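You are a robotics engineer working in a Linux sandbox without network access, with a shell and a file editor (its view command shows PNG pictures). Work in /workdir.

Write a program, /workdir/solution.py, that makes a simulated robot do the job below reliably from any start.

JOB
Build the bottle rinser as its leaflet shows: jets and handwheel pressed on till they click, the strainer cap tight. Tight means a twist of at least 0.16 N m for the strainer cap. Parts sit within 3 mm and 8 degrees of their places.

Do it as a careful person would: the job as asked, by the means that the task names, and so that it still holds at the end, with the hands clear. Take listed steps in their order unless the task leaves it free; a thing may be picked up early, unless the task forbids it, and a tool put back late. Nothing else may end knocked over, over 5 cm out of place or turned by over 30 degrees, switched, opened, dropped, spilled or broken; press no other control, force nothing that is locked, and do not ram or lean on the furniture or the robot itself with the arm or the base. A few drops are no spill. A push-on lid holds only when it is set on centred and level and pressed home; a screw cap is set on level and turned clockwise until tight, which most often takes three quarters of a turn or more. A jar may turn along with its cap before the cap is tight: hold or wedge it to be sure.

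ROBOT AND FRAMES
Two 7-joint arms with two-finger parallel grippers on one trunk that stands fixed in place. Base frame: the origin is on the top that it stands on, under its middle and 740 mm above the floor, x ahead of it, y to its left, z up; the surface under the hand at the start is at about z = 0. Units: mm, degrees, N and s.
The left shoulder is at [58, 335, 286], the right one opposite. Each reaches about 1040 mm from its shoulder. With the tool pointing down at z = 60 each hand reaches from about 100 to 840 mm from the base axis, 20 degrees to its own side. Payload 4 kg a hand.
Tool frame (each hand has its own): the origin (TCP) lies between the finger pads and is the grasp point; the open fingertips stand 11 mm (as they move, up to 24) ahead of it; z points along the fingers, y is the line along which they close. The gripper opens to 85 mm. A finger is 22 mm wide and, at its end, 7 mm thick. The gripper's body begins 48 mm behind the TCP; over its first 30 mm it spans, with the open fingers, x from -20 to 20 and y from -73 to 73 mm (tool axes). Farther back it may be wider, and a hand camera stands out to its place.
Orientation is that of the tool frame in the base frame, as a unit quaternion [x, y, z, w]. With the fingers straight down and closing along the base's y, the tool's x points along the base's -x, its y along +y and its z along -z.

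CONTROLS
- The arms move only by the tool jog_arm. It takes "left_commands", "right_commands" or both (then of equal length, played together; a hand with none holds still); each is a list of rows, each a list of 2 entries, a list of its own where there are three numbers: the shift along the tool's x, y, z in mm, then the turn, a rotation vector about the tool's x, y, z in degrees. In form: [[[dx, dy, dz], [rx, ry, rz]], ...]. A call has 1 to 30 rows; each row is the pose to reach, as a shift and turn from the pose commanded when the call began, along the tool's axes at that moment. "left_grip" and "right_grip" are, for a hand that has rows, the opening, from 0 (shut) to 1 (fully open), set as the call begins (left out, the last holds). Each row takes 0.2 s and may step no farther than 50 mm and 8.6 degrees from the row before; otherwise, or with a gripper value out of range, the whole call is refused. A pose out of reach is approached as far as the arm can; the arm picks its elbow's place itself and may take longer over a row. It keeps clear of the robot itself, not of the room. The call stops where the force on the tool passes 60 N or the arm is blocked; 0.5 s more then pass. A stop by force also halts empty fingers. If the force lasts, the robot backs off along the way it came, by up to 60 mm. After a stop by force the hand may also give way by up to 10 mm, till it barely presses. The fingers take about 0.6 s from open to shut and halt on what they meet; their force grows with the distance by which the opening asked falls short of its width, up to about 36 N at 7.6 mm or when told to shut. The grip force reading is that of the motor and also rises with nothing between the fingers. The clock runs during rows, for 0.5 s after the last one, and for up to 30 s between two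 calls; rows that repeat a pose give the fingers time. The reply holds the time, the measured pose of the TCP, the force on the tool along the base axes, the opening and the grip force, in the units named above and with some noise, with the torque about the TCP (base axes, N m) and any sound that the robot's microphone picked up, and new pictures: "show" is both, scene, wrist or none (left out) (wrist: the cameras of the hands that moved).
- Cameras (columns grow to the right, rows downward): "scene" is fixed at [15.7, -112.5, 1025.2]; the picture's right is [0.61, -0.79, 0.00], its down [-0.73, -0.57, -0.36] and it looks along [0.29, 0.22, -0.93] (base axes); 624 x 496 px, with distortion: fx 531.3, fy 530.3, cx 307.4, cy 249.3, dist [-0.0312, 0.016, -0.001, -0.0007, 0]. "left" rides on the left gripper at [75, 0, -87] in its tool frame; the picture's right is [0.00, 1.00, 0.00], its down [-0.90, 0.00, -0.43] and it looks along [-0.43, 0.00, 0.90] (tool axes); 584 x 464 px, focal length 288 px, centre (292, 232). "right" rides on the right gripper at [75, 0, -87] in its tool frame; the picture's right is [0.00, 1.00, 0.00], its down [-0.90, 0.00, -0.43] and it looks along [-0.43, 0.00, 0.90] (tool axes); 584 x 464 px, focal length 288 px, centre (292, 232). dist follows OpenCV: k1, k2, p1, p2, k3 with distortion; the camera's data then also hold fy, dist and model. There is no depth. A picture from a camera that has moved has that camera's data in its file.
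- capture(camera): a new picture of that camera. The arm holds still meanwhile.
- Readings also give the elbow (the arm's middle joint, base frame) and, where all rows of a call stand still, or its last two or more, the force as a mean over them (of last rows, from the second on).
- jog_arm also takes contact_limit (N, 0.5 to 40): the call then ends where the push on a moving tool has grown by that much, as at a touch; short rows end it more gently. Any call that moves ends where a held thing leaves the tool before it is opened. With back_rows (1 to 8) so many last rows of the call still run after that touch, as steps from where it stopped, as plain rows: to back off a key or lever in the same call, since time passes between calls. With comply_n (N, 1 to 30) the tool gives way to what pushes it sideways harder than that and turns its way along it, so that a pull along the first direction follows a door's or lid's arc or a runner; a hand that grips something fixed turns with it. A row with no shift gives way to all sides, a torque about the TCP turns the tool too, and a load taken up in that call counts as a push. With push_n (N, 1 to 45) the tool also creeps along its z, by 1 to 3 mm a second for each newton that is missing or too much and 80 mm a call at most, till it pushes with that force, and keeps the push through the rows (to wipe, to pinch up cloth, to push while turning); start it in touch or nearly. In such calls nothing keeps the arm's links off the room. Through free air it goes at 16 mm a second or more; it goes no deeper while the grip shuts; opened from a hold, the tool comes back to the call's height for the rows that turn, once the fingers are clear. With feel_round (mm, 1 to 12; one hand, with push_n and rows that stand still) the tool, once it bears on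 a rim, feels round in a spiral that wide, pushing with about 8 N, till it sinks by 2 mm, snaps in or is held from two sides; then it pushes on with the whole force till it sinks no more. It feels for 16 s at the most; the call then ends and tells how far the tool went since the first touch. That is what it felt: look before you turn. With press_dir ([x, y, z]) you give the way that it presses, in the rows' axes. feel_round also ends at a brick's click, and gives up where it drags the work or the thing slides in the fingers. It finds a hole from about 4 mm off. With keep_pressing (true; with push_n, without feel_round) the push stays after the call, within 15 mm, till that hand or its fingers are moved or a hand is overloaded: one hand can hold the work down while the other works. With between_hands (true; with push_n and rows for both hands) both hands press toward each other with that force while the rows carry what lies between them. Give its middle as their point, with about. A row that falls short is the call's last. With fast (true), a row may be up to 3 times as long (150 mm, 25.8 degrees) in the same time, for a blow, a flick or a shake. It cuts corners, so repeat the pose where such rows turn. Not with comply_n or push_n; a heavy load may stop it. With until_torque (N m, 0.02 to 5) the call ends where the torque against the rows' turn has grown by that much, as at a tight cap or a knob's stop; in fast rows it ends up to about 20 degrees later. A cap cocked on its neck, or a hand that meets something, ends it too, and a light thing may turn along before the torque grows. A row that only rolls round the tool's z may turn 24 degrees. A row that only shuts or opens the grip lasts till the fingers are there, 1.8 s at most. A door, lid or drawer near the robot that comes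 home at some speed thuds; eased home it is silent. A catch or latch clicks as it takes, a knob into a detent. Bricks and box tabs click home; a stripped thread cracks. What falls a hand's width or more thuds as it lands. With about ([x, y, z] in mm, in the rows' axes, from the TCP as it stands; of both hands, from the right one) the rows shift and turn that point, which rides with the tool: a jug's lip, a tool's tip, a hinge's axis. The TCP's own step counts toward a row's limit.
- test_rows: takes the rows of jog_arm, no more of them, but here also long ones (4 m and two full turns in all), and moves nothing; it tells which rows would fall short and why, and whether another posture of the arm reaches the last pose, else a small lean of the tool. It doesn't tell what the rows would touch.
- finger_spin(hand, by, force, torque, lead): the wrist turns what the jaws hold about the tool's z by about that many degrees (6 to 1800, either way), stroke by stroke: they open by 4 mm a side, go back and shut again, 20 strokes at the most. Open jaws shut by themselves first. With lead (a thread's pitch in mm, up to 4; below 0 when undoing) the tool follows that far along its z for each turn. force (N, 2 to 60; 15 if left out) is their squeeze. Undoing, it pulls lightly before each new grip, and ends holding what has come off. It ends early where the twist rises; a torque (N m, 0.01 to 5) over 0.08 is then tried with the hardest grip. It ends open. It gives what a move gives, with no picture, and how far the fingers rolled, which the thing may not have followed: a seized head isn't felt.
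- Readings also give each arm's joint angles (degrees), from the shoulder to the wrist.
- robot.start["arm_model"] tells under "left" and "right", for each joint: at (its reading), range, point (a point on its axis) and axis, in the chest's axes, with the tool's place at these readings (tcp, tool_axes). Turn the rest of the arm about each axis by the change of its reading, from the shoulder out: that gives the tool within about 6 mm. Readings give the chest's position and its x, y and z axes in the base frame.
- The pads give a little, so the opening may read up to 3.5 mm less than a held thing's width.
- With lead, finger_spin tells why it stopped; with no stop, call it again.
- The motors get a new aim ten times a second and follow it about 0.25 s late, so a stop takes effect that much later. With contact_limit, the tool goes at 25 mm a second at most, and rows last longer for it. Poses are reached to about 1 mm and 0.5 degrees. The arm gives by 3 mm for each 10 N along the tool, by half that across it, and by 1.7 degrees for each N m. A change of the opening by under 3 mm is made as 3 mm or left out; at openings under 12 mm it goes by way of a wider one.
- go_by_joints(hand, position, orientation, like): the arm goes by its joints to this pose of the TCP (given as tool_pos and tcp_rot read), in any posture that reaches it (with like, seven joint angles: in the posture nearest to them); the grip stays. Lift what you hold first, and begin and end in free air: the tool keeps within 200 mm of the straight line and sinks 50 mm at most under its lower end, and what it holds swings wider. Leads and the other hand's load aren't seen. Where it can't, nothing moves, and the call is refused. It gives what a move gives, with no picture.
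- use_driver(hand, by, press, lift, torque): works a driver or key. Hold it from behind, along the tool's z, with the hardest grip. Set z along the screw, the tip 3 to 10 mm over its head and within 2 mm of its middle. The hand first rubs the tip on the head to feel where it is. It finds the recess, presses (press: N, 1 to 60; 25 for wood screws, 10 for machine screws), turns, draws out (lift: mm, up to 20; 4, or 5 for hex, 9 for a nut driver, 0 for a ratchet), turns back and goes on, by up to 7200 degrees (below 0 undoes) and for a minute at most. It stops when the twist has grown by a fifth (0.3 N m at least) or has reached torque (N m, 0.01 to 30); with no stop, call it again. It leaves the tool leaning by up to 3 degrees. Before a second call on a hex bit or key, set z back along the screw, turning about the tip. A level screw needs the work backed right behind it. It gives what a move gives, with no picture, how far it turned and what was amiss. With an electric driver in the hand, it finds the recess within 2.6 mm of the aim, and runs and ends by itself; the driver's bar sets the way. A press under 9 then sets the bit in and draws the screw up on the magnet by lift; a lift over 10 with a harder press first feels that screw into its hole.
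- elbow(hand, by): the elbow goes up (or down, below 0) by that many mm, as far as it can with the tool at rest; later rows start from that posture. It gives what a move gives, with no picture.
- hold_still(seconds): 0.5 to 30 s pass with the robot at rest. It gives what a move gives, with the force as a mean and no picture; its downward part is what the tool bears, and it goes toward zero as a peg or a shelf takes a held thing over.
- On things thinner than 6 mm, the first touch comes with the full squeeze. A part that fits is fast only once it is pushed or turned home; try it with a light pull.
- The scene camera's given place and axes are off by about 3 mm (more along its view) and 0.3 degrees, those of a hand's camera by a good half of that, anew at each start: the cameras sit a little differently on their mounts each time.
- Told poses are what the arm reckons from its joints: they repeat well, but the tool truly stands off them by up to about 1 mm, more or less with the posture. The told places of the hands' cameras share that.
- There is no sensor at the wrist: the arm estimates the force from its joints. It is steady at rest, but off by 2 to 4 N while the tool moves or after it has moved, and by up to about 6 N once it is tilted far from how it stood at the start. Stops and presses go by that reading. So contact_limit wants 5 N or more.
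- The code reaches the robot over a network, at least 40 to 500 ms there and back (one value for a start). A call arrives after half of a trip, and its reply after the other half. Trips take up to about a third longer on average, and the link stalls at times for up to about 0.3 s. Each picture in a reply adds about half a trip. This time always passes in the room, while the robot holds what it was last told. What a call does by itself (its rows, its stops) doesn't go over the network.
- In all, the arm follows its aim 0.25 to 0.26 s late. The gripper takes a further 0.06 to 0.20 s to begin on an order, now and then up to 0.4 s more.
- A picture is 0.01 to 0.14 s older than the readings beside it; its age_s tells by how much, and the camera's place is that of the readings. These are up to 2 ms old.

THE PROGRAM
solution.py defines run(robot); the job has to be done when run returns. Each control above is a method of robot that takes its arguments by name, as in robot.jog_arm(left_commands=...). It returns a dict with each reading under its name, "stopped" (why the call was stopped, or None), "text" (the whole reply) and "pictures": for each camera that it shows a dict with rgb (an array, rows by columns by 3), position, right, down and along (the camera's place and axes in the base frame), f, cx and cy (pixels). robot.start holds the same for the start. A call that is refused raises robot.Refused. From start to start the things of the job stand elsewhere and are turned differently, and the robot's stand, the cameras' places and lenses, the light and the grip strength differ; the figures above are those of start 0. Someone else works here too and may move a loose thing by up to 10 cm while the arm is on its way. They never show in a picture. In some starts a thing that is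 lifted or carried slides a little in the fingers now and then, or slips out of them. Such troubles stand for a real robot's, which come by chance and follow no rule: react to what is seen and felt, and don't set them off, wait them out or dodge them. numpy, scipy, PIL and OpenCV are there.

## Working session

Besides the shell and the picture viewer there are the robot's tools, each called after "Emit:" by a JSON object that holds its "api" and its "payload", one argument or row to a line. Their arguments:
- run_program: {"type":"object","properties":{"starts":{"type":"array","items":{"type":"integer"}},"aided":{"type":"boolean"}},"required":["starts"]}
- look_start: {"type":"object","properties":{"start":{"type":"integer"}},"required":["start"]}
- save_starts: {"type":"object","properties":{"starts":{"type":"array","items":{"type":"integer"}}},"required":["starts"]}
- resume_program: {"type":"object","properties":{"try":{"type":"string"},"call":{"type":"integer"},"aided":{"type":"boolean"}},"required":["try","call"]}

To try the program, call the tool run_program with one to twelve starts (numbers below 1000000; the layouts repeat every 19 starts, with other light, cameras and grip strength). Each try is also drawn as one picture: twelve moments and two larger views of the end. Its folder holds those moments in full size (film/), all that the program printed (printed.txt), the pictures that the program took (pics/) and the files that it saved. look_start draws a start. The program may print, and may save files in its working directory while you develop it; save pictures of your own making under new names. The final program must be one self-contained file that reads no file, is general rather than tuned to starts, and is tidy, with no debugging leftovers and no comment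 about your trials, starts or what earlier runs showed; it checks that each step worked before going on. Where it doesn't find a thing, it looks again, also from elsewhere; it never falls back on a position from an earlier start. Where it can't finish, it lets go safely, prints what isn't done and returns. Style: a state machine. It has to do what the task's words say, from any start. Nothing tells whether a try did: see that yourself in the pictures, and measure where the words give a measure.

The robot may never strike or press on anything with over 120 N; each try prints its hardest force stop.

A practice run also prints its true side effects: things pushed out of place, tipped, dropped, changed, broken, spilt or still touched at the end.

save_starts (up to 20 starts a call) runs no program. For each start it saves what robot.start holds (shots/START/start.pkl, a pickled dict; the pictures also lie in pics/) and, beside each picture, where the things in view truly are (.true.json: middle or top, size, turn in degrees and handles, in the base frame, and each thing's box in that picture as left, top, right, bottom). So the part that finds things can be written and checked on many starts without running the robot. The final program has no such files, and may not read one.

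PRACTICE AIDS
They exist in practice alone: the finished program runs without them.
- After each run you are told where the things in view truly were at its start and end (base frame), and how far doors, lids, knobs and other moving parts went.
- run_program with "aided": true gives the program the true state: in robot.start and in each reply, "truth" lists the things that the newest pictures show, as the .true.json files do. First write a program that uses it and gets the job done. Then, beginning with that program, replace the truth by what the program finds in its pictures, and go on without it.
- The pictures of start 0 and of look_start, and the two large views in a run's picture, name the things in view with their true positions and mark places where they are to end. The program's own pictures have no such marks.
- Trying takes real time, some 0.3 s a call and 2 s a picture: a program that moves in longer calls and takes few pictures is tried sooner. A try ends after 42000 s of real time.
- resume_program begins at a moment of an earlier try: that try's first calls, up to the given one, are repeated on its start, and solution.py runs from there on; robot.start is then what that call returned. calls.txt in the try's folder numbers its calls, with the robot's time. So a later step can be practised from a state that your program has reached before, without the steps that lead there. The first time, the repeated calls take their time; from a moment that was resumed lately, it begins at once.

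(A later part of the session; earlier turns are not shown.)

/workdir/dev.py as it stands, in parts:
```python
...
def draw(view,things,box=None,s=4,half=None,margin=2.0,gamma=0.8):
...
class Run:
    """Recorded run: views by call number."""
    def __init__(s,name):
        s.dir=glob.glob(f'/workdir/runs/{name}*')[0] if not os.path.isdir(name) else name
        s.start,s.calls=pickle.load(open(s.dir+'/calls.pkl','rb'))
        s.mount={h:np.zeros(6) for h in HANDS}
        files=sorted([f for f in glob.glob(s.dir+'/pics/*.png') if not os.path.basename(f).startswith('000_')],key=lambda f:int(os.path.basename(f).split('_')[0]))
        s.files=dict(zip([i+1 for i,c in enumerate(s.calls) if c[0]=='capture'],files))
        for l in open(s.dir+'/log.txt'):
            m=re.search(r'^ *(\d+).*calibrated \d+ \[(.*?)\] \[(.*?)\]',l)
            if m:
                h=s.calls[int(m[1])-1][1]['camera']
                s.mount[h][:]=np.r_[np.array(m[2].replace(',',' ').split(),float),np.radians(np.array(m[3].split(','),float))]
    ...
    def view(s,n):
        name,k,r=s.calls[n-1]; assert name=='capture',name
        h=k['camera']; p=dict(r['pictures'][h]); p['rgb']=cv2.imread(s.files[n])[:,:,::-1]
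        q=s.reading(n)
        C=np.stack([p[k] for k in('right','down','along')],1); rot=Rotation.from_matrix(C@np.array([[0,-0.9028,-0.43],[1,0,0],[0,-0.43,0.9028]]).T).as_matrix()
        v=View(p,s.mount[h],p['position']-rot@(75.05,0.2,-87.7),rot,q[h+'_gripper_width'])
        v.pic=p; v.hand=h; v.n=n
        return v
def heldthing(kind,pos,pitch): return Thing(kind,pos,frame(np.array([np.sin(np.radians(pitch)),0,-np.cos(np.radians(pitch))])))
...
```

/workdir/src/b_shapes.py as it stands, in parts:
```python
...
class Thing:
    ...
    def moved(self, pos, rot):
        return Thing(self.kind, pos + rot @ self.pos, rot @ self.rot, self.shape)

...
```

Emit:
{"api": "run_program", "payload": {
  "starts": [1,7,16,2],
  "aided": true
}}

```text
start 1: the program ran to its end; ended at 2080 s after 946 calls; force stops 0; side effects: none; picture: runs/012_start1/film.png
truly, at the start (base frame, mm): cup seal middle [262.0, 280.0, 17.0], turned -81.0 degrees; neck cone middle [218.0, 378.0, 14.0], turned -129.0 degrees; cup seal middle [76.0, 185.0, 5.0], turned 92.0 degrees; neck cone middle [295.0, 173.0, 26.0], turned -90.0 degrees; cup seal middle [329.0, 339.0, 17.0], turned 4.0 degrees; neck cone middle [424.0, 287.0, 26.0], turned -93.0 degrees; cup seal middle [307.0, -162.0, 17.0], turned -90.0 degrees; neck cone middle [380.0, 173.0, 26.0], turned -90.0 degrees; mesh strainer middle [233.0, -176.0, 29.0], turned 85.0 degrees; spray jet middle [359.0, -172.0, 22.0], turned 142.0 degrees; spray jet middle [407.0, -37.0, 22.0], turned 150.0 degrees; spray jet middle [355.0, -237.0, 22.0], turned 130.0 degrees; spray jet middle [276.0, -297.0, 22.0], turned -141.0 degrees; strainer cap middle [274.0, -377.0, 17.0], turned -3.0 degrees; valve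 handwheel middle [185.0, -220.0, 23.0], turned -13.0 degrees; rinser leaflet middle [560.0, -95.0, 133.0], turned -87.0 degrees
truly, at the end (base frame, mm): cup seal middle [320.0, -17.0, 43.0], turned 89.0 degrees; neck cone middle [218.0, 378.0, 14.0], turned -129.0 degrees; cup seal middle [233.0, -17.0, 46.0], turned -17.0 degrees; neck cone middle [295.0, 173.0, 26.0], turned -90.0 degrees; cup seal middle [233.0, 70.0, 43.0], turned 127.0 degrees; neck cone middle [424.0, 287.0, 26.0], turned -93.0 degrees; cup seal middle [319.0, 71.0, 43.0], turned -60.0 degrees; neck cone middle [380.0, 173.0, 26.0], turned -90.0 degrees; spray jet middle [359.0, -171.0, 22.0], turned 142.0 degrees; spray jet middle [407.0, -37.0, 22.0], turned 150.0 degrees; spray jet middle [355.0, -237.0, 22.0], turned 129.0 degrees; spray jet middle [276.0, -297.0, 22.0], turned -142.0 degrees; strainer cap middle [322.0, -88.0, 64.0], turned -106.0 degrees; valve handwheel middle [235.0, -89.0, 59.0], turned -2.0 degrees; blue work t-shirt middle [305.0, 568.0, 44.0], its own corners (two of the hem, then the upper outer ends) [[399.0, 577.0, 5.0], [294.0, 548.0, 2.0], [385.0, 697.0, 12.0], [374.0, 508.0, 1.0]], the middle of its top edge [194.0, 600.0, 5.0], 12% lying open
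pick: the seal didn't come along
pick: the seal didn't come along
pick: the seal didn't come along
insert: the seal isn't in the fingers
pick: the seal didn't come along
insert: the seal isn't in the fingers
pick: the seal isn't in the fingers
insert: the seal isn't in the fingers
pick: the seal didn't come along
pick: the seal didn't come along
insert: the seal isn't in the fingers
insert: the seal isn't in the fingers
pick: the seal didn't come along
pick: the seal didn't come along
insert: the seal isn't in the fingers
insert: the seal isn't in the fingers
not fitted: seal, cone, cone, cone, cone, jet, jet, jet, jet
calls 946 t 2079.9 real 2758 cpu 246 {'survey': 7, 'choose': 45, 'inspect': 30, 'pick': 29, 'carry': 17, 'insert': 17, 'examine': 17, 'secure': 7, 'set_down': 3, 'recover': 16, 'search': 9, 'finish': 1}

start 7: the program ran to its end; ended at 1910 s after 937 calls; force stops 0; side effects: none; picture: runs/012_start7/film.png
truly, at the start (base frame, mm): cup seal middle [235.0, 237.0, 17.0], turned -1.0 degrees; neck cone middle [247.0, 368.0, 26.0], turned 29.0 degrees; cup seal middle [112.0, 185.0, 5.0], turned -120.0 degrees; neck cone middle [295.0, 223.0, 26.0], turned -90.0 degrees; cup seal middle [162.0, 335.0, 14.0], turned -112.0 degrees; neck cone middle [408.0, 349.0, 26.0], turned 20.0 degrees; cup seal middle [290.0, -132.0, 17.0], turned 140.0 degrees; neck cone middle [380.0, 223.0, 26.0], turned -90.0 degrees; mesh strainer middle [148.0, -127.0, 8.0], turned -84.0 degrees; spray jet middle [452.0, -36.0, 10.0], turned -2.0 degrees; spray jet middle [459.0, 94.0, 10.0], turned -24.0 degrees; spray jet middle [277.0, -254.0, 22.0], turned -36.0 degrees; spray jet middle [330.0, -269.0, 22.0], turned -94.0 degrees; strainer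 cap middle [302.0, -190.0, 26.0], turned -90.0 degrees; valve handwheel middle [184.0, -174.0, 23.0], turned -80.0 degrees; rinser leaflet middle [566.0, -27.0, 133.0], turned -90.0 degrees
truly, at the end (base frame, mm): cup seal middle [320.0, 34.0, 43.0], turned -152.0 degrees; neck cone middle [247.0, 368.0, 26.0], turned 29.0 degrees; cup seal middle [234.0, 34.0, 52.0], turned -121.0 degrees; neck cone middle [295.0, 223.0, 26.0], turned -90.0 degrees; cup seal middle [234.0, 34.0, 43.0], turned -103.0 degrees; neck cone middle [408.0, 349.0, 26.0], turned 20.0 degrees; cup seal middle [320.0, 121.0, 43.0], turned 150.0 degrees; neck cone middle [380.0, 223.0, 26.0], turned -90.0 degrees; spray jet middle [452.0, -36.0, 10.0], turned -2.0 degrees; spray jet middle [459.0, 94.0, 10.0], turned -24.0 degrees; spray jet middle [269.0, -265.0, 22.0], turned -119.0 degrees; spray jet middle [332.0, -269.0, 22.0], turned -28.0 degrees; strainer cap middle [321.0, -38.0, 64.0], turned -90.0 degrees; valve handwheel middle [234.0, -37.0, 59.0], turned 9.0 degrees; blue work t-shirt middle [305.0, 618.0, 44.0], its own corners (two of the hem, then the upper outer ends) [[399.0, 627.0, 5.0], [294.0, 598.0, 2.0], [385.0, 747.0, 12.0], [374.0, 558.0, 1.0]], the middle of its top edge [194.0, 650.0, 5.0], 12% lying open
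pick: the strainer isn't where it was
pick: the seal didn't come along
pick: the seal didn't come along
pick: the seal didn't come along
insert: the seal isn't in the fingers
pick: the seal isn't in the fingers
pick: the seal isn't in the fingers
pick: the seal isn't in the fingers
pick: the seal isn't in the fingers
pick: the seal isn't in the fingers
pick: the seal isn't in the fingers
pick: the seal isn't in the fingers
pick: the seal isn't in the fingers
pick: the seal isn't in the fingers
not fitted: seal, seal, cone, cone, cone, cone, jet, jet, jet, jet
calls 937 t 1909.4 real 2854 cpu 310 {'survey': 1, 'choose': 44, 'inspect': 34, 'pick': 33, 'set_down': 6, 'carry': 17, 'insert': 16, 'examine': 24, 'recover': 14, 'secure': 11, 'search': 9, 'finish': 1}

start 16: the program ran to its end; ended at 2481 s after 1255 calls; force stops 0; side effects: none; picture: runs/012_start16/film.png
truly, at the start (base frame, mm): cup seal middle [199.0, 258.0, 5.0], turned 115.0 degrees; neck cone middle [285.0, 422.0, 26.0], turned -159.0 degrees; cup seal middle [393.0, 355.0, 17.0], turned -58.0 degrees; neck cone middle [336.0, 263.0, 26.0], turned 118.0 degrees; cup seal middle [258.0, 287.0, 17.0], turned -59.0 degrees; neck cone middle [450.0, 471.0, 22.0], turned 55.0 degrees; cup seal middle [480.0, 169.0, 15.0], turned -113.0 degrees; neck cone middle [470.0, 306.0, 26.0], turned -107.0 degrees; mesh strainer middle [262.0, -198.0, 29.0], turned 38.0 degrees; spray jet middle [502.0, -31.0, 10.0], turned -5.0 degrees; spray jet middle [320.0, -91.0, 22.0], turned -149.0 degrees; spray jet middle [384.0, -308.0, 10.0], turned -32.0 degrees; spray jet middle [329.0, -206.0, 22.0], turned -103.0 degrees; strainer cap middle [421.0, -221.0, 26.0], turned 13.0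 degrees; valve handwheel middle [188.0, -75.0, 11.0], turned -10.0 degrees; rinser base middle [338.0, 100.0, 36.0], turned -90.0 degrees
truly, at the end (base frame, mm): cup seal middle [349.0, 114.0, 43.0], turned -24.0 degrees; neck cone middle [488.0, 19.0, 20.0], turned 12.0 degrees; cup seal middle [431.0, 139.0, 43.0], turned 179.0 degrees; neck cone middle [291.0, 94.0, 34.0], turned -36.0 degrees; cup seal middle [407.0, 222.0, 43.0], turned -102.0 degrees; neck cone middle [376.0, -8.0, 26.0], turned 93.0 degrees; cup seal middle [324.0, 197.0, 43.0], turned -75.0 degrees; neck cone middle [428.0, 211.0, 59.0], turned -86.0 degrees; spray jet middle [500.0, -39.0, 10.0], turned -7.0 degrees; spray jet middle [346.0, 74.0, 64.0], turned -174.0 degrees; spray jet middle [384.0, -308.0, 10.0], turned -32.0 degrees; spray jet middle [327.0, -205.0, 22.0], turned -108.0 degrees; strainer cap middle [454.0, 71.0, 64.0], turned 138.0 degrees; valve handwheel middle [371.0, 46.0, 59.0], turned -36.0 degrees; yellow parts board middle [338.0, 102.0, 14.0], turned -89.0 degrees; rinser base middle [396.0, 145.0, 36.0], turned -73.0 degrees
insert: the seal isn't in the fingers
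pick: the seal didn't come along
pick: the seal didn't come along
pick: the seal isn't in the fingers
pick: the seal didn't come along
pick: the seal didn't come along
pick: the seal didn't come along
insert: the seal isn't in the fingers
pick: the seal didn't come along
pick: the seal didn't come along
insert: the seal isn't in the fingers
pick: the seal didn't come along
pick: the seal isn't in the fingers
set_down: stopped (right hand): the held thing left the tool; the commanded pose is now the measured one
recover: the jet isn't in the fingers
 File "solution.py", line 1921, in run
    try: Job(rec).run()
         ~~~~~~~~~~~~^^
  File "solution.py", line 1440, in run
    state = getattr(self, state.name.lower())()
  File "solution.py", line 1907, in g
    try: return f(s)
                ~^^^
  File "solution.py", line 1679, in inspect
    self.bench.refit_edges(views)
    ~~~~~~~~~~~~~~~~~~~~~~^^^^^^^
  File "solution.py", line 663, in refit_edges
    self.furnish(board, self.base, leaflet, self.cloth)
    ~~~~~~~~~~~~^^^^^^^^^^^^^^^^^^^^^^^^^^^^^^^^^^^^^^^
  File "solution.py", line 649, in furnish
    ground.add_block(base, (-82, -113), (82, 113, 0))
    ~~~~~~~~~~~~~~~~^^^^^^^^^^^^^^^^^^^^^^^^^^^^^^^^^
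  File "solution.py", line 595, in add_block
    self.add_points(thing.at(np.stack([x.ravel(), y.ravel(), np.full(x.size, high[2])], 1)))
                    ^^^^^^^^
AttributeError: 'NoneType' object has no attribute 'at'

calls 1255 t 2480.7 real 3974 cpu 394 {'survey': 5, 'choose': 63, 'inspect': 48, 'pick': 37, 'carry': 25, 'insert': 25, 'examine': 23, 'secure': 5, 'recover': 15, 'search': 12, 'set_down': 6}

start 2: the program ran to its end; ended at 1716 s after 774 calls; force stops 1, the hardest at 60 N; side effects: none; picture: runs/012_start2/film.png
truly, at the start (base frame, mm): cup seal middle [207.0, 289.0, 12.0], turned 40.0 degrees; neck cone middle [278.0, 299.0, 26.0], turned 76.0 degrees; cup seal middle [362.0, 340.0, 17.0], turned -4.0 degrees; neck cone middle [345.0, 173.0, 26.0], turned -90.0 degrees; cup seal middle [219.0, 363.0, 11.0], turned 175.0 degrees; neck cone middle [472.0, 309.0, 26.0], turned -169.0 degrees; cup seal middle [382.0, -171.0, 17.0], turned 21.0 degrees; neck cone middle [430.0, 173.0, 26.0], turned -90.0 degrees; mesh strainer middle [250.0, -267.0, 29.0], turned 41.0 degrees; spray jet middle [508.0, -104.0, 10.0], turned -13.0 degrees; spray jet middle [508.0, -191.0, 10.0], turned -111.0 degrees; spray jet middle [362.0, -310.0, 22.0], turned 141.0 degrees; spray jet middle [377.0, -357.0, 17.0], turned -56.0 degrees; strainer cap middle [437.0, -330.0, 26.0], turned -136.0 degrees; valve handwheel middle [276.0, -346.0, 23.0], turned 111.0 degrees; rinser leaflet middle [620.0, -73.0, 133.0], turned -90.0 degrees
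truly, at the end (base frame, mm): cup seal middle [283.0, -16.0, 43.0], turned 68.0 degrees; neck cone middle [283.0, 70.0, 61.0], turned 38.0 degrees; cup seal middle [370.0, -16.0, 43.0], turned -144.0 degrees; neck cone middle [369.0, 70.0, 61.0], turned -138.0 degrees; neck cone middle [369.0, -16.0, 61.0], turned -178.0 degrees; cup seal middle [369.0, 71.0, 43.0], turned 28.0 degrees; neck cone middle [283.0, -15.0, 61.0], turned -130.0 degrees; spray jet middle [369.0, 70.0, 81.0], turned 116.0 degrees; spray jet middle [283.0, 70.0, 81.0], turned 99.0 degrees; spray jet middle [283.0, -16.0, 80.0], turned -119.0 degrees; spray jet middle [369.0, -15.0, 81.0], turned -78.0 degrees; strainer cap middle [371.0, -88.0, 64.0], turned -85.0 degrees; valve handwheel middle [284.0, -88.0, 59.0], turned -111.0 degrees; blue work t-shirt middle [355.0, 568.0, 44.0], its own corners (two of the hem, then the upper outer ends) [[449.0, 577.0, 5.0], [344.0, 548.0, 2.0], [435.0, 697.0, 12.0], [424.0, 508.0, 1.0]], the middle of its top edge [244.0, 600.0, 5.0], 12% lying open
pick: the strainer isn't where it was
pick: the seal isn't in the fingers
pick: the jet isn't in the fingers
inspect: stopped (right hand): the held thing left the tool; the commanded pose is now the measured one
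the rinser is built
calls 774 t 1715.7 real 2992 cpu 188 {'survey': 2, 'choose': 28, 'inspect': 23, 'pick': 21, 'recover': 4, 'search': 3, 'carry': 18, 'insert': 18, 'examine': 25, 'secure': 8, 'set_down': 1, 'finish': 1}
```

```bash
cd /workdir; pkill -f "sleep 120"; sed -n 1,400p tmp/mon.txt | awk 'NR%7==2 || NR%7==4' | head -12
grep -n "TROUBLE" runs/012_start1/log.txt | head -20
```

```text
Mem:            3984         332        3601          13         271        3652
Mem:            3984        1014        2881          13         309        2970
Mem:            3984        2448        1453          13         303        1536
Mem:            3984        2438        1509          13         257        1546
Mem:            3984        2430        1526          13         248        1554
Mem:            3984        2433        1522          13         249        1551
332: 300  782.3 !! TROUBLE the seal didn't come along
417: 371  967.7 !! TROUBLE the seal didn't come along
435: 385  996.6 !! TROUBLE the seal didn't come along
482: 423 1087.1 !! TROUBLE the seal isn't in the fingers
506: 444 1120.3 !! TROUBLE the seal didn't come along
529: 461 1155.3 !! TROUBLE the seal isn't in the fingers
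554: 483 1190.7 !! TROUBLE the seal isn't in the fingers
583: 507 1228.3 !! TROUBLE the seal isn't in the fingers
653: 566 1333.4 !! TROUBLE the seal didn't come along
773: 665 1526.7 !! TROUBLE the seal didn't come along
797: 683 1569.8 !! TROUBLE the seal isn't in the fingers
896: 804 1809.4 !! TROUBLE the seal isn't in the fingers
939: 853 1908.4 !! TROUBLE the seal didn't come along
956: 866 1929.6 !! TROUBLE the seal didn't come along
980: 884 1967.5 !! TROUBLE the seal isn't in the fingers
1028: 936 2060.5 !! TROUBLE the seal isn't in the fingers
```

```bash
cd /workdir; n=$(grep -m1 "PICK.*seal" runs/012_start1/log.txt | awk '{print $1}'); W=170 ./lg 012_start1 $n $((n+125))
```

```text
163 501.8 update {} 0.2s
163 501.8 PICK right seal [43.1 71. ]
163 501.8 part [ 306.9 -161.9 16.6] 0.97 err [-0.1 0.1 -0.4] tilt 0/0 setbacks 0 | grasp ('1.6', True, 52.0, 'lean 0', '[ 0. 0. 25.5]') 1.0s
164 505.2 jog r {grip0.61} [286.2, -201.7, 112.0] F [1.2, 1.3, 0.9] w 52.1 
167 511.7 jog r {cl9} [307.6, -161.8, 45.6] F [0.5, 0.6, 0.7] w 52.1 
168 513.7 jog r {cl7} [306.9, -161.3, 37.9] F [0.3, 1.6, 0.4] w 52.1 
169 515.8 jog r {grip0.38} [305.8, -161.9, 37.6] F [-0.1, 1.2, 1.2] w 32.7 ['stopped in row 1: the held thing left the tool; the commanded pose is now the measured one']
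170 517.3 jog r {cl20} [306.0, -161.9, 49.6] F [0.1, 0.2, 1.4] w 33.1 
171 519.2 jog r [306.2, -161.6, 82.2] F [0.2, 0.3, 0.7] w 33.1 
172 519.2 held [ 0.3 -0.2 25.4] pitch -0.2 d [-0.3 -0.2 0. ] 0.1 score 0.76 err [ 0.5 0.2 -0. ] tilt 0/0 0.0s
172 519.2 CARRY right seal [43.1 71. ]
174 524.8 INSERT right seal [43.1 71. ]
175 524.8 held [ 0.5 -0.3 25.5] pitch -0.2 d [ 0.2 -0.1 0. ] 0.0 score 0.67 err [-0.2 -0.3 -0.3] tilt 0/0 0.0s
175 524.8 base True [276.9 -0.9 38.8] yaw -0.02 score 0.80
176 527.5 jog r {cl9} [319.2, 69.9, 89.1] F [0.6, -0.2, 0.2] w 33.1 
177 527.5 held [ 0.7 -0.4 25.5] pitch -0.3 d [ 0.2 -0.1 0. ] 0.0 score 0.68 err [ 0.1 -0. 0.3] tilt 0/0 0.0s
178 529.6 jog r {cl7} [318.8, 69.9, 81.2] F [0.7, 1.2, 1.0] w 33.1 
179 531.5 jog r {cl6} [319.9, 70.7, 75.3] F [-0.6, 0.8, 1.8] w 33.1 
180 531.5 held [ 0.8 -0.4 25.5] pitch -0.2 d [0.1 0. 0. ] 0.0 score 0.72 err [ 0.4 -0.6 -0. ] tilt 0/0 0.0s
181 533.9 jog r {grip0.51} [319.5, 69.8, 74.0] F [-0.7, 0.3, 1.0] w 42.9 
182 535.5 jog r [319.7, 70.3, 98.3] F [0.4, 1.7, -0.3] w 42.9 
182 535.5 EXAMINE right seal [43.1 71. ]
186 541.4 base True [276.5 -1.1 38.4] yaw 0.05 score 0.77
186 541.4 seated [ 0.8 0.3 10.1] tilt 1.5 score 0.96 err [ 0.4 -0.8 -0.4] tilt 1/0 0.1s
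186 541.4 SECURE right seal [43.1 71. ]
187 543.9 jog r {grip0.27} [301.5, 127.1, 140.2] F [1.1, 1.9, 1.4] w 22.8 
189 547.8 base True [277. -0.6 38.8] yaw -0.31 score 0.78
190 550.1 jog r {cl9} [320.0, 69.5, 88.0] F [-0.3, 0.4, 0.7] w 22.8 
191 552.5 jog r {cl6} [320.1, 70.3, 80.0] F [0.1, 1.1, 2.0] w 22.8 ['stopped in row 7: touch
192 555.0 jog r {'push_n': 32} [320.0, 71.5, 67.6] F [-5.9, -5.8, 33.1] w 24.3 
193 556.7 jog r [320.4, 69.6, 79.7] F [0.2, 0.7, 1.1] w 22.8 ['stopped in row 4: the held thing left the tool; the commanded pose is now the measured one']
193 556.7 EXAMINE right seal [43.1 71. ]
198 563.1 base True [276.6 -0.9 38.5] yaw -0.01 score 0.74
198 563.1 seated [ 0.7 0.5 -1.3] tilt 1.3 score 0.95 err [ 0.5 -0.5 -0.7] tilt 1/0 0.1s
198 563.1 CHOOSE right seal [43.1 71. ]
199 569.4 INSPECT left seal [ 43.1 -15.2]
203 577.5 update {} 0.1s
203 577.5 PICK left seal [ 43.1 -15.2]
203 577.5 part [261.3 280.9 16.5] 0.98 err [-0.7 0.9 -0.5] tilt 0/0 setbacks 0 | grasp ('2.5', True, 52.0, 'lean 20', '[-9. -0. 26.]') 1.8s
204 581.5 jog l {grip0.61} [249.0, 222.7, 102.9] F [1.7, 0.8, -0.6] w 52.4 
207 587.1 jog l {cl9} [261.8, 280.8, 47.2] F [0.9, 1.1, 0.2] w 52.4 
208 588.8 jog l {cl7} [261.7, 279.2, 39.9] F [0.9, 1.6, 0.3] w 52.4 
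209 590.1 jog l {grip0.38} [261.6, 279.2, 40.1] F [1.0, 1.5, 0.6] w 32.7 
210 591.8 jog l {cl20} [262.2, 278.5, 51.7] F [0.4, 1.3, -2.1] w 32.7 
211 593.5 jog l [261.9, 279.1, 83.7] F [1.4, 1.1, -1.1] w 32.7 
212 593.5 held [-9.2 -0.4 26.5] pitch 20.2 d [ 0.2 -0.4 0.1] 0.0 score 0.95 err [-0.7 -0.3 -0.3] tilt 0/0 0.0s
212 593.5 CARRY left seal [ 43.1 -15.2]
214 601.0 INSERT left seal [ 43.1 -15.2]
215 601.0 held [-9.4 -0.4 26.4] pitch 20.2 d [-0.2 -0. -0.1] 0.0 score 0.89 err [-0.9 0.7 0.6] tilt 0/0 0.0s
215 601.0 base True [276. 1.2 39.7] yaw 0.31 score 0.81
216 603.6 jog l {cl9} [320.1, -14.3, 91.0] F [-0.6, 0.7, -0.5] w 32.7 
217 603.6 held [-9.2 -0.5 26.5] pitch 20.2 d [ 0.1 -0.1 0.1] 0.0 score 0.89 err [-1. 1.5 -0.1] tilt 0/0 0.0s
218 605.8 jog l {cl7} [319.0, -15.4, 84.2] F [-0.9, 1.3, -0.5] w 32.7 
219 607.7 jog l {cl6} [319.5, -14.6, 77.3] F [-0.3, 0.9, -0.3] w 32.7 
220 607.7 held [-9.4 -0.8 26.4] pitch 20.2 d [-0.1 -0.2 -0. ] 0.0 score 0.88 err [-1. 1.6 -0.3] tilt 1/1 0.0s
221 609.8 jog l {grip0.51} [319.4, -14.6, 77.2] F [-0.4, 0.9, -1.3] w 43.7 
222 611.3 jog l [319.7, -14.4, 97.2] F [-0.5, -0.4, -0.8] w 43.7 
222 611.3 EXAMINE left seal [ 43.1 -15.2]
226 616.8 base True [276.2 0.8 38.2] yaw 0.19 score 0.78
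226 616.8 seated [-0.5 0.5 11.6] tilt 1.5 score 0.96 err [-1.1 1.3 0.2] tilt 1/1 0.1s
226 616.8 SECURE left seal [ 43.1 -15.2]
227 619.2 jog l {grip0.27} [301.0, 43.0, 140.1] F [0.5, -0.1, -0.5] w 22.8 
229 621.5 base True [276.1 0.5 38.3] yaw 0.09 score 0.79
230 623.8 jog l {cl9} [319.9, -14.8, 88.9] F [1.7, -0.7, 0.6] w 22.8 
231 626.0 jog l {cl6} [320.6, -15.5, 82.2] F [1.0, -0.1, 0.2] w 22.8 ['stopped in row 6: touch
232 628.5 jog l {'push_n': 32} [321.3, -17.1, 68.4] F [-2.5, 3.3, 30.6] w 23.2 
233 630.2 jog l [319.8, -14.8, 81.7] F [1.0, 0.2, -0.9] w 22.8 
233 630.2 EXAMINE left seal [ 43.1 -15.2]
238 636.7 base True [276. 0.7 38. ] yaw 0.15 score 0.84
238 636.7 seated [ 0.3 -1.2 0.2] tilt 1.7 score 0.96 err [-0.5 0.6 -0.3] tilt 2/0 0.1s
238 636.7 CHOOSE left seal [ 43.1 -15.2]
238 636.7 INSPECT left seal [-43.1 -15.2]
242 645.9 update {} 0.1s
242 645.9 PICK left seal [-43.1 -15.2]
242 645.9 part [328.3 339.9 16.5] 0.95 err [-0.7 0.9 -0.5] tilt 0/0 setbacks 0 | grasp ('1.7', True, 52.0, 'lean 10', '[ 8.3 -0. 25.4]') 2.1s
243 650.0 jog l {grip0.61} [319.1, 383.6, 111.2] F [0.5, 0.3, 1.0] w 52.8 
247 657.3 jog l {cl9} [325.4, 339.2, 45.7] F [0.4, 0.9, 0.8] w 52.8 
248 659.0 jog l {cl7} [324.8, 338.5, 39.1] F [0.4, 0.8, 0.9] w 52.8 
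249 660.3 jog l {grip0.38} [325.0, 338.5, 39.3] F [0.4, 0.8, 1.2] w 30.8 
250 661.7 jog l {cl20} [325.3, 339.3, 50.6] F [0.2, 0.5, -0.7] w 30.8 
251 663.6 jog l [324.9, 338.8, 82.9] F [1.2, 0.8, -0.9] w 31.2 
252 663.6 held [ 7.9 0.3 26.7] pitch -9.9 d [-0.7 0.3 0.1] 0.0 score 0.63 err [-1.4 -0. -0.4] tilt 0/0 0.0s
252 663.6 CARRY left seal [-43.1 -15.2]
254 670.4 INSERT left seal [-43.1 -15.2]
255 670.4 held [ 8. 0.5 26.7] pitch -9.9 d [ 0.1 0.2 -0. ] 0.0 score 0.51 err [-1.6 0.4 -0.2] tilt 0/0 0.0s
255 670.4 base True [276.6 0.3 38.8] yaw 0.14 score 0.75
256 673.7 jog l {cl9} [231.0, -13.5, 90.7] F [1.3, 1.6, -0.1] w 30.8 
257 673.7 held [ 8.1 0.4 26.7] pitch -9.9 d [ 0.1 -0.1 -0. ] 0.0 score 0.54 err [-2.1 -0.2 -0.5] tilt 0/0 0.0s
258 675.9 jog l {cl7} [231.2, -14.2, 82.9] F [1.2, 0.8, -0.7] w 30.8 
259 677.8 jog l {cl6} [231.7, -13.6, 77.6] F [0.5, 0.5, 1.5] w 30.8 
260 677.8 held [ 8. 0.2 26.7] pitch -9.9 d [-0.1 -0.2 0. ] 0.1 score 0.57 err [-1.5 0.1 -0.5] tilt 0/2 0.0s
261 679.7 jog l {grip0.51} [231.8, -13.5, 76.7] F [0.5, 0.8, -0.4] w 42.9 
262 681.2 jog l [231.9, -13.3, 96.9] F [1.0, 0.4, -0.3] w 42.9 
262 681.2 EXAMINE left seal [-43.1 -15.2]
266 689.2 base True [276.5 0.6 37.8] yaw 0.24 score 0.80
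266 689.2 seated [ 0.4 0.4 11.3] tilt 8.2 score 0.95 err [-0.5 1.6 -0.6] tilt 8/6 0.1s
266 689.2 CHOOSE left seal [-43.1 -15.2]
266 689.2 INSPECT left seal [-43.1 -15.2]
270 705.0 update {} 0.1s
270 705.0 PICK left seal [-43.1 -15.2]
270 705.0 part [ 74.9 186.2 4.4] 0.96 err [-1.1 1.2 -0.6] tilt 0/0 setbacks 0 | grasp ('4.3', False, 52.0, 'lean 40', '[-10.4 0. 26. ]') 10.1s
271 717.1 jog l {grip0.61} [108.3, 135.8, 90.9] F [1.4, 0.4, -1.2] w 52.1 
275 725.1 jog l {cl9} [82.9, 180.9, 35.4] F [2.6, 0.8, 0.7] w 52.1 
276 727.0 jog l {cl7} [83.9, 180.8, 26.3] F [2.2, 1.5, 0.4] w 52.1 
277 728.9 jog l {grip0.38} [83.8, 180.8, 26.5] F [2.3, 1.4, 1.1] w 31.2 
278 730.6 jog l {cl20} [84.2, 180.6, 38.7] F [2.4, 0.8, -0.3] w 31.2 
279 732.7 jog l [84.5, 180.4, 82.5] F [1.9, 1.4, -1.2] w 31.2 
280 732.7 held [-10.2 -0.3 26. ] pitch 40.1 d [ 0. -0.3 0. ] 0.0 score 0.90 err [-0.1 0.5 0.3] tilt 0/0 0.0s
280 732.7 SET_DOWN left seal [-43.1 -15.2]
283 737.6 held [-10. -0.5 26.1] pitch 40.1 d [ 0.1 -0.2 0.1] 0.0 score 0.94 err [-0.1 -0.1 0.1] tilt 0/1 0.0s
284 740.7 jog l {cl8} [245.9, 255.1, 46.6] F [0.9, 1.5, 0.0] w 31.2 
285 743.2 jog l {cl6} [246.0, 254.8, 37.2] F [0.8, 0.5, 0.5] w 31.2 ['stopped in row 6: touch
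286 744.5 jog l {grip0.51} [246.0, 254.8, 37.2] F [0.6, 0.7, 0.0] w 43.3 
287 746.6 jog l [246.5, 255.3, 81.0] F [1.6, 1.1, 0.3] w 43.3 
287 746.6 CHOOSE left seal [-43.1 -15.2]
288 759.6 INSPECT right seal [-43.1 71. ]
163 489.0 base True [326.9 100.1 37.4] yaw 0.17 score 0.76
163 489.0 seated [-0.8 -1.2 0.7] tilt 6.7 score 0.76 err [-0.9 -0.2 0. ] tilt 7/0 0.1s
163 489.0 CHOOSE right handwheel [-43. -88.]
164 494.8 INSPECT left seal [ 43.1 -15.2]
168 500.9 update {} 0.2s
168 500.9 PICK left seal [ 43.1 -15.2]
168 500.9 part [393.2 355.5 16.6] 0.98 err [ 0.2 0.5 -0.4] tilt 0/0 setbacks 0 | grasp ('1.3', True, 52.0, 'lean 0', '[ 0. 0. 25.5]') 1.6s
169 504.3 jog l {grip0.61} [433.8, 311.4, 103.3] F [-0.9, 0.1, 1.3] w 52.4 
172 508.7 jog l {cl9} [392.9, 355.0, 45.2] F [-1.1, -0.5, 1.7] w 52.4 
173 510.2 jog l {cl7} [392.7, 356.1, 38.0] F [-1.0, 1.1, 0.6] w 52.4 
174 511.5 jog l {grip0.38} [393.0, 355.9, 37.9] F [-0.8, 0.2, -0.2] w 32.8 
175 513.0 jog l {cl20} [392.5, 355.8, 49.8] F [-0.8, 0.9, -0.7] w 32.8 
176 514.7 jog l [393.0, 355.8, 82.2] F [0.3, 0.4, -0.9] w 32.8 
177 514.7 held [-0.9 0.2 25.7] pitch -0.1 d [-0.7 0.2 0. ] 0.0 score 0.70 err [ 0.9 -0.1 0.9] tilt 0/0 0.0s
177 514.7 CARRY left seal [ 43.1 -15.2]
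178 521.3 INSERT left seal [ 43.1 -15.2]
179 521.3 held [-0.4 0.3 25.7] pitch -0.1 d [0.5 0.1 0. ] 0.1 score 0.58 err [-0.7 0.1 0.3] tilt 0/1 0.0s
179 521.3 base True [327. 100.7 39.2] yaw 0.04 score 0.66
180 523.4 jog l {cl9} [370.5, 84.7, 88.9] F [-0.1, 0.6, 1.6] w 32.8 
181 523.4 held [-0.2 0.4 25.7] pitch -0.1 d [0.2 0. 0. ] 0.0 score 0.60 err [0.3 0.5 1. ] tilt 0/0 0.0s
182 525.0 jog l {cl7} [370.9, 83.6, 81.0] F [0.5, 0.9, 1.4] w 32.8 
183 526.7 jog l {cl6} [369.8, 84.8, 75.0] F [-0.2, -0.1, 3.2] w 32.8 
184 526.7 held [-1. -0. 25.7] pitch -0.1 d [-0.8 -0.4 -0. ] 0.0 score 0.68 err [-1. 1.3 -0.2] tilt 0/1 0.0s
185 528.2 jog l {grip0.51} [369.7, 84.9, 74.5] F [-0.3, 0.0, 1.6] w 43.6 
186 529.5 jog l [369.9, 84.9, 95.1] F [-1.1, 0.7, -1.9] w 43.6 
186 529.5 EXAMINE left seal [ 43.1 -15.2]
190 534.7 base True [326.8 100.9 38.9] yaw 0.10 score 0.76
190 534.7 seated [-0.1 0.6 11.1] tilt 0.3 score 0.96 err [-0.2 1.3 0.4] tilt 0/1 0.2s
190 534.7 SECURE left seal [ 43.1 -15.2]
191 536.7 jog l {grip0.27} [312.0, 73.3, 139.9] F [-1.0, 0.9, -1.0] w 23.6 
193 539.6 base True [326.9 100.5 39.2] yaw 0.02 score 0.72
194 541.4 jog l {cl9} [370.9, 84.6, 88.7] F [-0.7, 0.2, 2.1] w 23.6 
195 543.4 jog l {cl6} [370.4, 84.5, 82.5] F [-0.9, 1.0, 2.3] w 23.6 ['stopped in row 6: touch
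196 546.1 jog l {'push_n': 32} [370.8, 83.2, 68.0] F [-7.2, 3.4, 32.5] w 23.6 
197 547.6 jog l [370.2, 84.8, 82.7] F [-0.6, 0.1, -0.8] w 23.2 ['stopped in row 4: the held thing left the tool; the commanded pose is now the measured one']
197 547.6 EXAMINE left seal [ 43.1 -15.2]
202 553.4 base True [326.9 100.9 38.8] yaw 0.02 score 0.78
202 553.4 seated [ 0.2 -0.8 0. ] tilt 1.3 score 0.88 err [0.3 0.9 0.3] tilt 1/0 0.1s
202 553.4 CHOOSE left seal [ 43.1 -15.2]
202 553.4 INSPECT left seal [43.1 71. ]
206 561.4 update {} 0.1s
206 561.4 PICK left seal [43.1 71. ]
206 561.4 part [258.2 287.9 16.6] 0.98 err [ 0.2 0.9 -0.4] tilt 0/0 setbacks 0 | grasp ('2.3', True, 52.0, 'lean 20', '[-9. -0. 26.]') 1.7s
207 564.9 jog l {grip0.61} [245.7, 230.1, 103.2] F [0.2, 2.6, 2.5] w 52.0 
210 569.4 jog l {cl9} [258.0, 287.2, 47.6] F [-0.4, 1.2, 2.3] w 52.0 
211 571.1 jog l {cl7} [258.0, 286.7, 40.0] F [-0.5, 0.4, 2.4] w 52.0 
212 572.4 jog l {grip0.38} [257.9, 286.8, 40.0] F [-1.1, 0.7, 2.1] w 32.4 
213 573.7 jog l {cl20} [257.8, 286.0, 51.7] F [-0.6, -0.1, 0.6] w 32.4 
214 575.2 jog l [257.9, 286.5, 83.8] F [0.0, -1.2, 0.1] w 32.4 
215 575.2 held [-9.7 -0.1 26.2] pitch 19.8 d [-0.5 -0.1 -0.2] 0.0 score 0.90 err [0.8 0. 0.1] tilt 0/0 0.0s
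215 575.2 CARRY left seal [43.1 71. ]
216 578.2 INSERT left seal [43.1 71. ]
217 578.2 held [-9.4 0.1 26.4] pitch 19.8 d [0.3 0.2 0.1] 0.0 score 0.89 err [-0. -0.1 0.3] tilt 0/0 0.0s
217 578.2 base True [326.9 99.7 40.1] yaw 0.30 score 0.81
218 580.3 jog l {cl9} [368.7, 170.1, 93.3] F [-1.5, -0.1, 1.2] w 32.4 
219 580.3 held [-9.4 0.1 26.4] pitch 19.8 d [0. 0. 0.] 0.0 score 0.90 err [ 0.1 -0.3 -0.4] tilt 0/0 0.0s
220 581.9 jog l {cl7} [369.1, 170.4, 84.8] F [-1.4, 0.1, 2.0] w 32.4 
221 583.4 jog l {cl6} [369.5, 170.4, 78.7] F [-1.6, 0.7, 3.8] w 32.4 
222 583.4 held [-9.5 0.2 26.4] pitch 19.8 d [-0.1 0. -0. ] 0.0 score 0.90 err [ 0.7 -0.3 0.3] tilt 0/0 0.0s
223 584.8 jog l {grip0.51} [369.5, 170.4, 78.8] F [-1.6, 0.7, 3.9] w 43.6 
224 586.1 jog l [369.6, 169.8, 98.7] F [-0.7, -1.3, -0.3] w 43.6 
224 586.1 EXAMINE left seal [43.1 71. ]
228 589.4 base True [327.3 100.3 40. ] yaw 0.32 score 0.79
228 589.4 seated [-0.2 -0.5 8.8] tilt 2.5 score 0.96 err [ 0.8 0.2 -0.6] tilt 2/1 0.1s
228 589.4 SECURE left seal [43.1 71. ]
229 591.0 jog l {grip0.27} [419.3, 138.4, 141.3] F [-2.5, 0.5, 2.6] w 23.6 
231 593.6 base True [327.2 100.4 39.8] yaw 0.42 score 0.81
232 595.7 jog l {cl9} [369.4, 171.6, 88.1] F [-0.3, 0.9, 1.0] w 23.6 
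233 597.4 jog l {cl6} [370.1, 171.6, 82.0] F [0.3, 0.3, 1.5] w 23.6 ['stopped in row 5: touch
234 600.2 jog l {'push_n': 32} [371.8, 171.1, 68.3] F [-4.1, 2.2, 28.5] w 23.6 
235 601.7 jog l [370.1, 171.4, 85.1] F [-0.4, 0.4, -2.0] w 23.2 
235 601.7 EXAMINE left seal [43.1 71. ]
240 607.3 base True [327.3 100. 39.7] yaw 0.29 score 0.82
240 607.3 seated [ 0.8 -1. -0.6] tilt 3.1 score 0.94 err [-0.4 0.4 0.7] tilt 3/0 0.1s
240 607.3 CHOOSE left seal [43.1 71. ]
240 607.3 INSPECT left seal [-43.1 -15.2]
244 613.1 update {} 0.1s
244 613.1 PICK left seal [-43.1 -15.2]
244 613.1 part [199.3 258.8 4.5] 0.96 err [ 0.3 0.8 -0.5] tilt 0/0 setbacks 0 | grasp ('4.5', True, 52.0, 'lean 20', '[ 9. -0. 26.]') 1.0s
245 615.9 jog l {grip0.61} [202.6, 199.3, 90.8] F [0.9, 0.6, 2.4] w 52.4 
249 626.8 jog l {cl9} [199.6, 258.2, 34.9] F [-1.0, -0.1, 3.0] w 52.4 
250 628.3 jog l {cl7} [199.5, 258.4, 27.4] F [-1.7, -0.8, 1.9] w 52.4 
251 629.4 jog l {grip0.38} [200.7, 258.4, 27.5] F [-1.9, -0.5, 0.7] w 32.8 
252 630.9 jog l {cl20} [200.6, 258.4, 39.1] F [-1.3, 0.3, 1.0] w 32.4 
253 632.8 jog l [200.6, 257.7, 83.7] F [-1.1, 1.0, 0.6] w 32.4 
254 632.8 held [ 6.1 0. 27.3] pitch -20.2 d [-2.5 0. 0.9] 0.0 score 0.64 err [-1.7 0.4 -0.4] tilt 0/0 0.0s
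254 632.8 CARRY left seal [-43.1 -15.2]
256 638.0 INSERT left seal [-43.1 -15.2]
257 638.0 held [ 6.1 0.2 27.3] pitch -20.2 d [0. 0.1 0. ] 0.1 score 0.55 err [-1.9 1.3 -0.4] tilt 0/0 0.0s
257 638.0 base True [328.2 100. 39.3] yaw -0.15 score 0.69
258 640.1 jog l {cl9} [289.1, 82.3, 91.6] F [-0.8, 1.5, 3.2] w 32.4 
259 640.1 held [ 6.3 0.2 27.2] pitch -20.3 d [ 0.2 0.1 -0. ] 0.1 score 0.60 err [-1.6 1. 0.3] tilt 0/0 0.0s
260 641.8 jog l {cl7} [288.3, 82.1, 83.0] F [0.9, 0.5, 2.2] w 32.4 
261 643.3 jog l {cl6} [288.6, 82.0, 77.8] F [1.7, 0.7, 3.9] w 32.4 
262 643.3 held [ 3.3 -0.1 31.7] pitch -9.1 d [-3.1 -0.3 4.4] 11.1 score 0.73 err [-4.6 3.7 -3.6] tilt 11/7 0.3s
263 645.6 jog l [288.9, 82.1, 113.4] F [-0.3, 0.8, -0.1] w 32.4 
264 645.6 held [12.2 -0.1 30.6] pitch -39.0 d [ 9. -0. -1.] 29.8 score 0.02 err [ 1.1 -0.3 30.8] tilt 18/15 0.3s
264 645.6 !! TROUBLE the seal isn't in the fingers
264 645.6 RECOVER left seal [-43.1 -15.2]
265 647.5 jog l [289.0, 82.1, 133.5] F [0.0, 0.6, 0.7] w 32.4 
265 647.5 CHOOSE left seal [-43.1 -15.2]
265 647.5 SEARCH left seal [-43.1 -15.2]
273 657.6 update {} 0.6s ('jet', [321, -90, 23], 0.69) ('jet', [329, -206, 22], 0.7) ('jet', [384, -308, 11], 0.72) ('jet', [503, -31, 11], 0.51) ('cone', [336, 265, 26],
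273 657.6 CHOOSE left seal [-43.1 -15.2]
273 657.6 INSPECT left seal [-43.1 -15.2]
277 662.3 update {} 0.1s
277 662.3 PICK left seal [-43.1 -15.2]
277 662.3 part [286.7 84.9 52.9] 0.93 err [-0.3 0.9 -1.1] tilt 20/15 setbacks 0 | grasp ('1.4', True, 52.0, 'lean 19', '[ 0. 0. 24.4]') 1.9s
278 665.9 jog l {grip0.61} [288.8, 129.5, 148.0] F [-1.3, -0.3, 1.3] w 52.4 
281 670.0 jog l {cl9} [291.1, 80.3, 79.4] F [-0.4, -1.1, 2.5] w 52.4 
282 671.5 jog l {cl7} [291.0, 79.9, 71.5] F [0.6, 0.0, 3.3] w 52.4 
283 672.8 jog l {grip0.38} [291.0, 79.8, 71.9] F [0.5, -0.4, 3.3] w 32.8 
284 673.8 jog l {cl20} [291.2, 79.9, 82.2] F [0.1, 0.8, -1.5] w 32.4 ['stopped in row 3: the held thing left the tool; the commanded pose is now the measured one']
285 674.9 jog l {grip0.51} [291.1, 80.0, 82.2] F [0.1, 0.8, -1.4] w 43.6 
285 674.9 !! TROUBLE the seal didn't come along
285 674.9 RECOVER left seal [-43.1 -15.2]
286 676.2 jog l [291.5, 79.8, 102.3] F [-0.4, -0.1, -0.5] w 43.6 
286 676.2 CHOOSE left seal [-43.1 -15.2]
286 676.2 INSPECT left seal [-43.1 -15.2]
```

```bash
cd /workdir; cat > lg <<'EOF'
#!/bin/bash
# lg RUN from to : compact log;  B=1 brief (no jogs without stops, no base lines)
d=/workdir/runs/$1; [ -d $d ] || d=$(ls -d /workdir/runs/$1* | head -1)
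awk -v a=${2:-0} -v b=${3:-99999} '$1>=a && $1<=b' $d/log.txt | grep -v "^ *[0-9]* *[0-9.]*       go_ [lr]  \[.*w [0-9.]* $" | sed -e "s/'contact_limit': /cl/; s/'[a-z]*_grip': /grip/; s/ (\(left\|right\) hand)//; s/the force on the tool changed by.*/touch/; s/the [a-z]* tool went since the first touch/went/; s/it sank and bears.*/sank/; s/the held thing left the tool.*/LEFT/; s/stopped in row/row/; s/   */ /g; s/^ //" | { if [ -n "$B" ]; then grep -v "jog [lr].* w [0-9.]* $" | grep -v " base True\| update {} [0-9.]*s$\| CHOOSE \| CARRY \| INSPECT \| RECOVER "; else cat; fi; } | cut -d' ' -f1,3- | cut -c1-${W:-170}
EOF
B=1 ./lg 012_start1 287 470
```

```text
292 PICK right seal [-43.1 71. ]
292 part [235.5 -15.5 54.2] 0.94 err [0.5 0.5 0.2] tilt 0/6 setbacks 1 | grasp ('1.4', True, 52.0, 'lean 0', '[ 0. 0. 24.4]') 1.8s
299 jog r {cl20} [236.0, -15.8, 81.8] F [-1.2, 1.2, 0.2] w 32.3 ['row 3: LEFT
300 !! TROUBLE the seal didn't come along
306 PICK left seal [-43.1 -15.2]
306 part [237.5 260.4 16.5] 0.98 err [-0.5 0.4 -0.5] tilt 0/0 setbacks 1 | grasp ('3.0', False, 52.0, 'lean 20', '[-9. 0. 26.]') 15.3s
315 held [-8.8 -0.8 26.6] pitch 20.0 d [-0.2 -0.8 -0. ] 0.0 score 0.94 err [-0.5 0.1 -0.4] tilt 0/0 0.0s
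315 SET_DOWN left seal [-43.1 -15.2]
317 held [-8.9 -1. 26.6] pitch 20.0 d [-0. -0.2 -0. ] 0.0 score 0.92 err [-0.6 -0.3 0.4] tilt 0/0 0.0s
319 jog l {cl6} [312.1, 275.7, 37.9] F [0.7, -0.6, 1.0] w 32.3 ['row 7: LEFT
326 PICK left seal [-43.1 -15.2]
326 part [235.9 -14.3 51. ] 0.79 err [-0.1 0.7 -1. ] tilt 9/27 setbacks 2 | grasp ('1.5', True, 52.0, 'lean 8', '[-0. 0. 24.4]') 1.2s
336 held [ 1.9 0.4 23.9] pitch -31.7 d [ 2.1 0.4 -0.9] 31.8 score 0.66 err [ 0. 1. -0.7] tilt 23/26 0.4s
338 INSERT left seal [-43.1 -15.2]
339 held [ 1.5 0.6 24.2] pitch -31.7 d [-0.4 0.3 0.2] 0.3 score 0.65 err [-1.2 -1.6 -0.1] tilt 1/7 0.0s
341 held [ 1.6 0.9 24.1] pitch -31.7 d [ 0.1 0.3 -0. ] 0.3 score 0.66 err [-1.5 -1.8 -0.2] tilt 1/6 0.0s
344 held [ 4.1 1. 22.6] pitch -31.7 d [ 2.5 0.1 -1.5] 0.2 score 0.53 err [ 0.4 0.4 -0.4] tilt 0/8 0.4s
346 held [ 5.2 1. 22. ] pitch -31.6 d [ 1.1 -0.1 -0.7] 0.0 score 0.42 err [1.3 0.9 0.6] tilt 0/10 0.4s
348 held [ 5. 0.7 25.9] pitch -31.6 d [-0.2 -0.3 3.9] 0.2 score 0.43 err [ 0.5 -0.4 -2.2] tilt 0/9 0.3s
351 held [ 4.6 0.5 26.2] pitch -31.6 d [-0.4 -0.2 0.3] 0.1 score 0.47 err [-0.3 -0.5 -2.2] tilt 0/9 0.3s
353 EXAMINE left seal [-43.1 -15.2]
358 seated [-0.6 0.5 10.8] tilt 7.9 score 0.94 err [-0.6 0.9 -1. ] tilt 8/9 0.1s
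362 PICK left seal [-43.1 -15.2]
362 part [310.6 276.8 16.5] 0.97 err [-0.4 0.8 -0.5] tilt 0/0 setbacks 2 | grasp ('2.1', False, 52.0, 'lean 10', '[ 8.3 0. 25.4]') 18.6s
370 jog l {cl20} [308.2, 277.3, 40.7] F [0.7, 0.1, 0.3] w 32.3 ['row 1: LEFT
371 !! TROUBLE the seal didn't come along
377 PICK right seal [-43.1 71. ]
377 part [234.5 -14.9 54.2] 0.94 err [0.5 0.1 0.2] tilt 0/9 setbacks 3 | grasp ('1.7', True, 52.0, 'lean 9', '[ 0.8 0. 24.3]') 1.0s
384 jog r {cl20} [233.2, -17.9, 83.4] F [0.2, 0.6, 1.2] w 32.3 ['row 3: LEFT
385 !! TROUBLE the seal didn't come along
391 PICK left seal [-43.1 -15.2]
391 part [311. 276.9 16.5] 0.98 err [-0. 0.9 -0.5] tilt 0/0 setbacks 3 | grasp ('1.9', False, 52.0, 'lean 10', '[-8.3 0. 25.4]') 15.0s
401 held [-7.9 -0.4 25.8] pitch 10.0 d [ 0.4 -0.4 0.1] 0.0 score 0.82 err [-0.4 0.8 0.2] tilt 0/0 0.0s
401 SET_DOWN left seal [-43.1 -15.2]
403 held [-7.9 -0.4 25.9] pitch 10.0 d [ 0. -0. 0.] 0.0 score 0.82 err [-0. 0.8 0.2] tilt 0/0 0.0s
405 jog l {cl6} [305.7, 276.3, 36.9] F [1.5, 0.8, 0.1] w 32.7 ['row 6: touch
412 PICK right seal [-43.1 71. ]
412 part [234.3 -13.7 53.6] 0.91 err [ 0.3 0.3 -1.4] tilt 12/16 setbacks 4 | grasp ('1.8', True, 52.0, 'lean 2', '[-0.8 0. 24.3]') 0.9s
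421 held [ 2.7 0.2 36. ] pitch 9.8 d [ 3.4 0.2 11.8] 0.0 score 0.29 err [ 0.4 -5.8 16.9] tilt 12/19 0.3s
422 INSERT right seal [-43.1 71. ]
423 held [ 3.4 0.2 36.1] pitch 9.8 d [ 0.7 -0. 0.1] 0.0 score 0.00 err [ 0. 84.6 35.4] tilt 0/19 0.2s
423 !! TROUBLE the seal isn't in the fingers
424 SEARCH right seal [-43.1 71. ]
432 update {} 0.4s ('jet', [275, -297, 23], 0.77) ('jet', [407, -37, 22], 0.65) ('jet', [359, -172, 23], 0.75) ('jet', [355, -237, 23], 0.74) ('cone', [423, 288, 27], 0.8
436 PICK right seal [-43.1 71. ]
436 part [234.3 -13.5 54.6] 0.90 err [ 0.3 0.5 -1.4] tilt 0/19 setbacks 0 | grasp ('1.3', True, 52.0, 'lean 0', '[ 0. 0. 24.4]') 2.2s
443 jog r {cl20} [234.4, -12.9, 81.5] F [-0.5, 2.0, 0.2] w 32.3 ['row 3: LEFT
444 !! TROUBLE the seal didn't come along
449 PICK right seal [-43.1 71. ]
449 part [234.6 -13.7 48.2] 0.82 err [-0.4 -1.7 -2.8] tilt 16/32 setbacks 1 | grasp ('1.8', True, 52.0, 'lean 6', '[-0.8 0. 24.3]') 1.2s
458 held [ 7.5 -0.3 36.5] pitch -22.7 d [ 9.5 -0.3 11.8] 33.0 score 0.21 err [ 0.6 4.7 14. ] tilt 18/22 0.2s
460 INSERT right seal [-43.1 71. ]
461 held [ 7.6 -0.3 36.5] pitch -22.7 d [ 0.1 -0. -0.1] 0.0 score 0.00 err [-1. 83.9 38.5] tilt 0/22 0.2s
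461 !! TROUBLE the seal isn't in the fingers
462 SEARCH right seal [-43.1 71. ]
470 update {} 0.4s ('jet', [275, -297, 23], 0.77) ('jet', [407, -37, 22], 0.65) ('jet', [359, -172, 23], 0.75) ('jet', [355, -237, 23], 0.74) ('cone', [423, 288, 27], 0.8
```

```bash
cd /workdir; sed -i "s|s.dir=glob.glob(f'/workdir/runs/{name}\*')\[0\] if not os.path.isdir(name) else name|s.dir=sorted(glob.glob(f'/workdir/runs/{name}*'))[0] if not os.path.isdir(name) else name|" dev.py; cat > tmp/s1.py <<'EOF'
from dev import *
ims=[]
for run,n,pos,pitch in (('012_start1',177,(0.7,-0.4,25.5),-0.3),('012_start1',217,(-9.2,-0.5,26.5),20.2),('012_start1',257,(8.1,0.4,26.7),-9.9),('012_start16',259,(6.3,0.2,27.2),-20.3),('012_start16',262,(6.3,0.2,27.2),-20.3),('012_start16',254,(6.3,0.2,27.2),-20.3)):
    R=Run(run); v=R.view(n); t=heldthing('seal',pos,pitch).moved(v.tool_pos,v.tool_rot)
    ims.append(draw(v,[t],s=4,half=60,margin=1.0))
cv2.imwrite('tmp/g1.png',np.vstack([np.hstack(ims[:3]),np.hstack(ims[3:])]))
EOF
python3 - < tmp/s1.py
```

```text
(no output)
```

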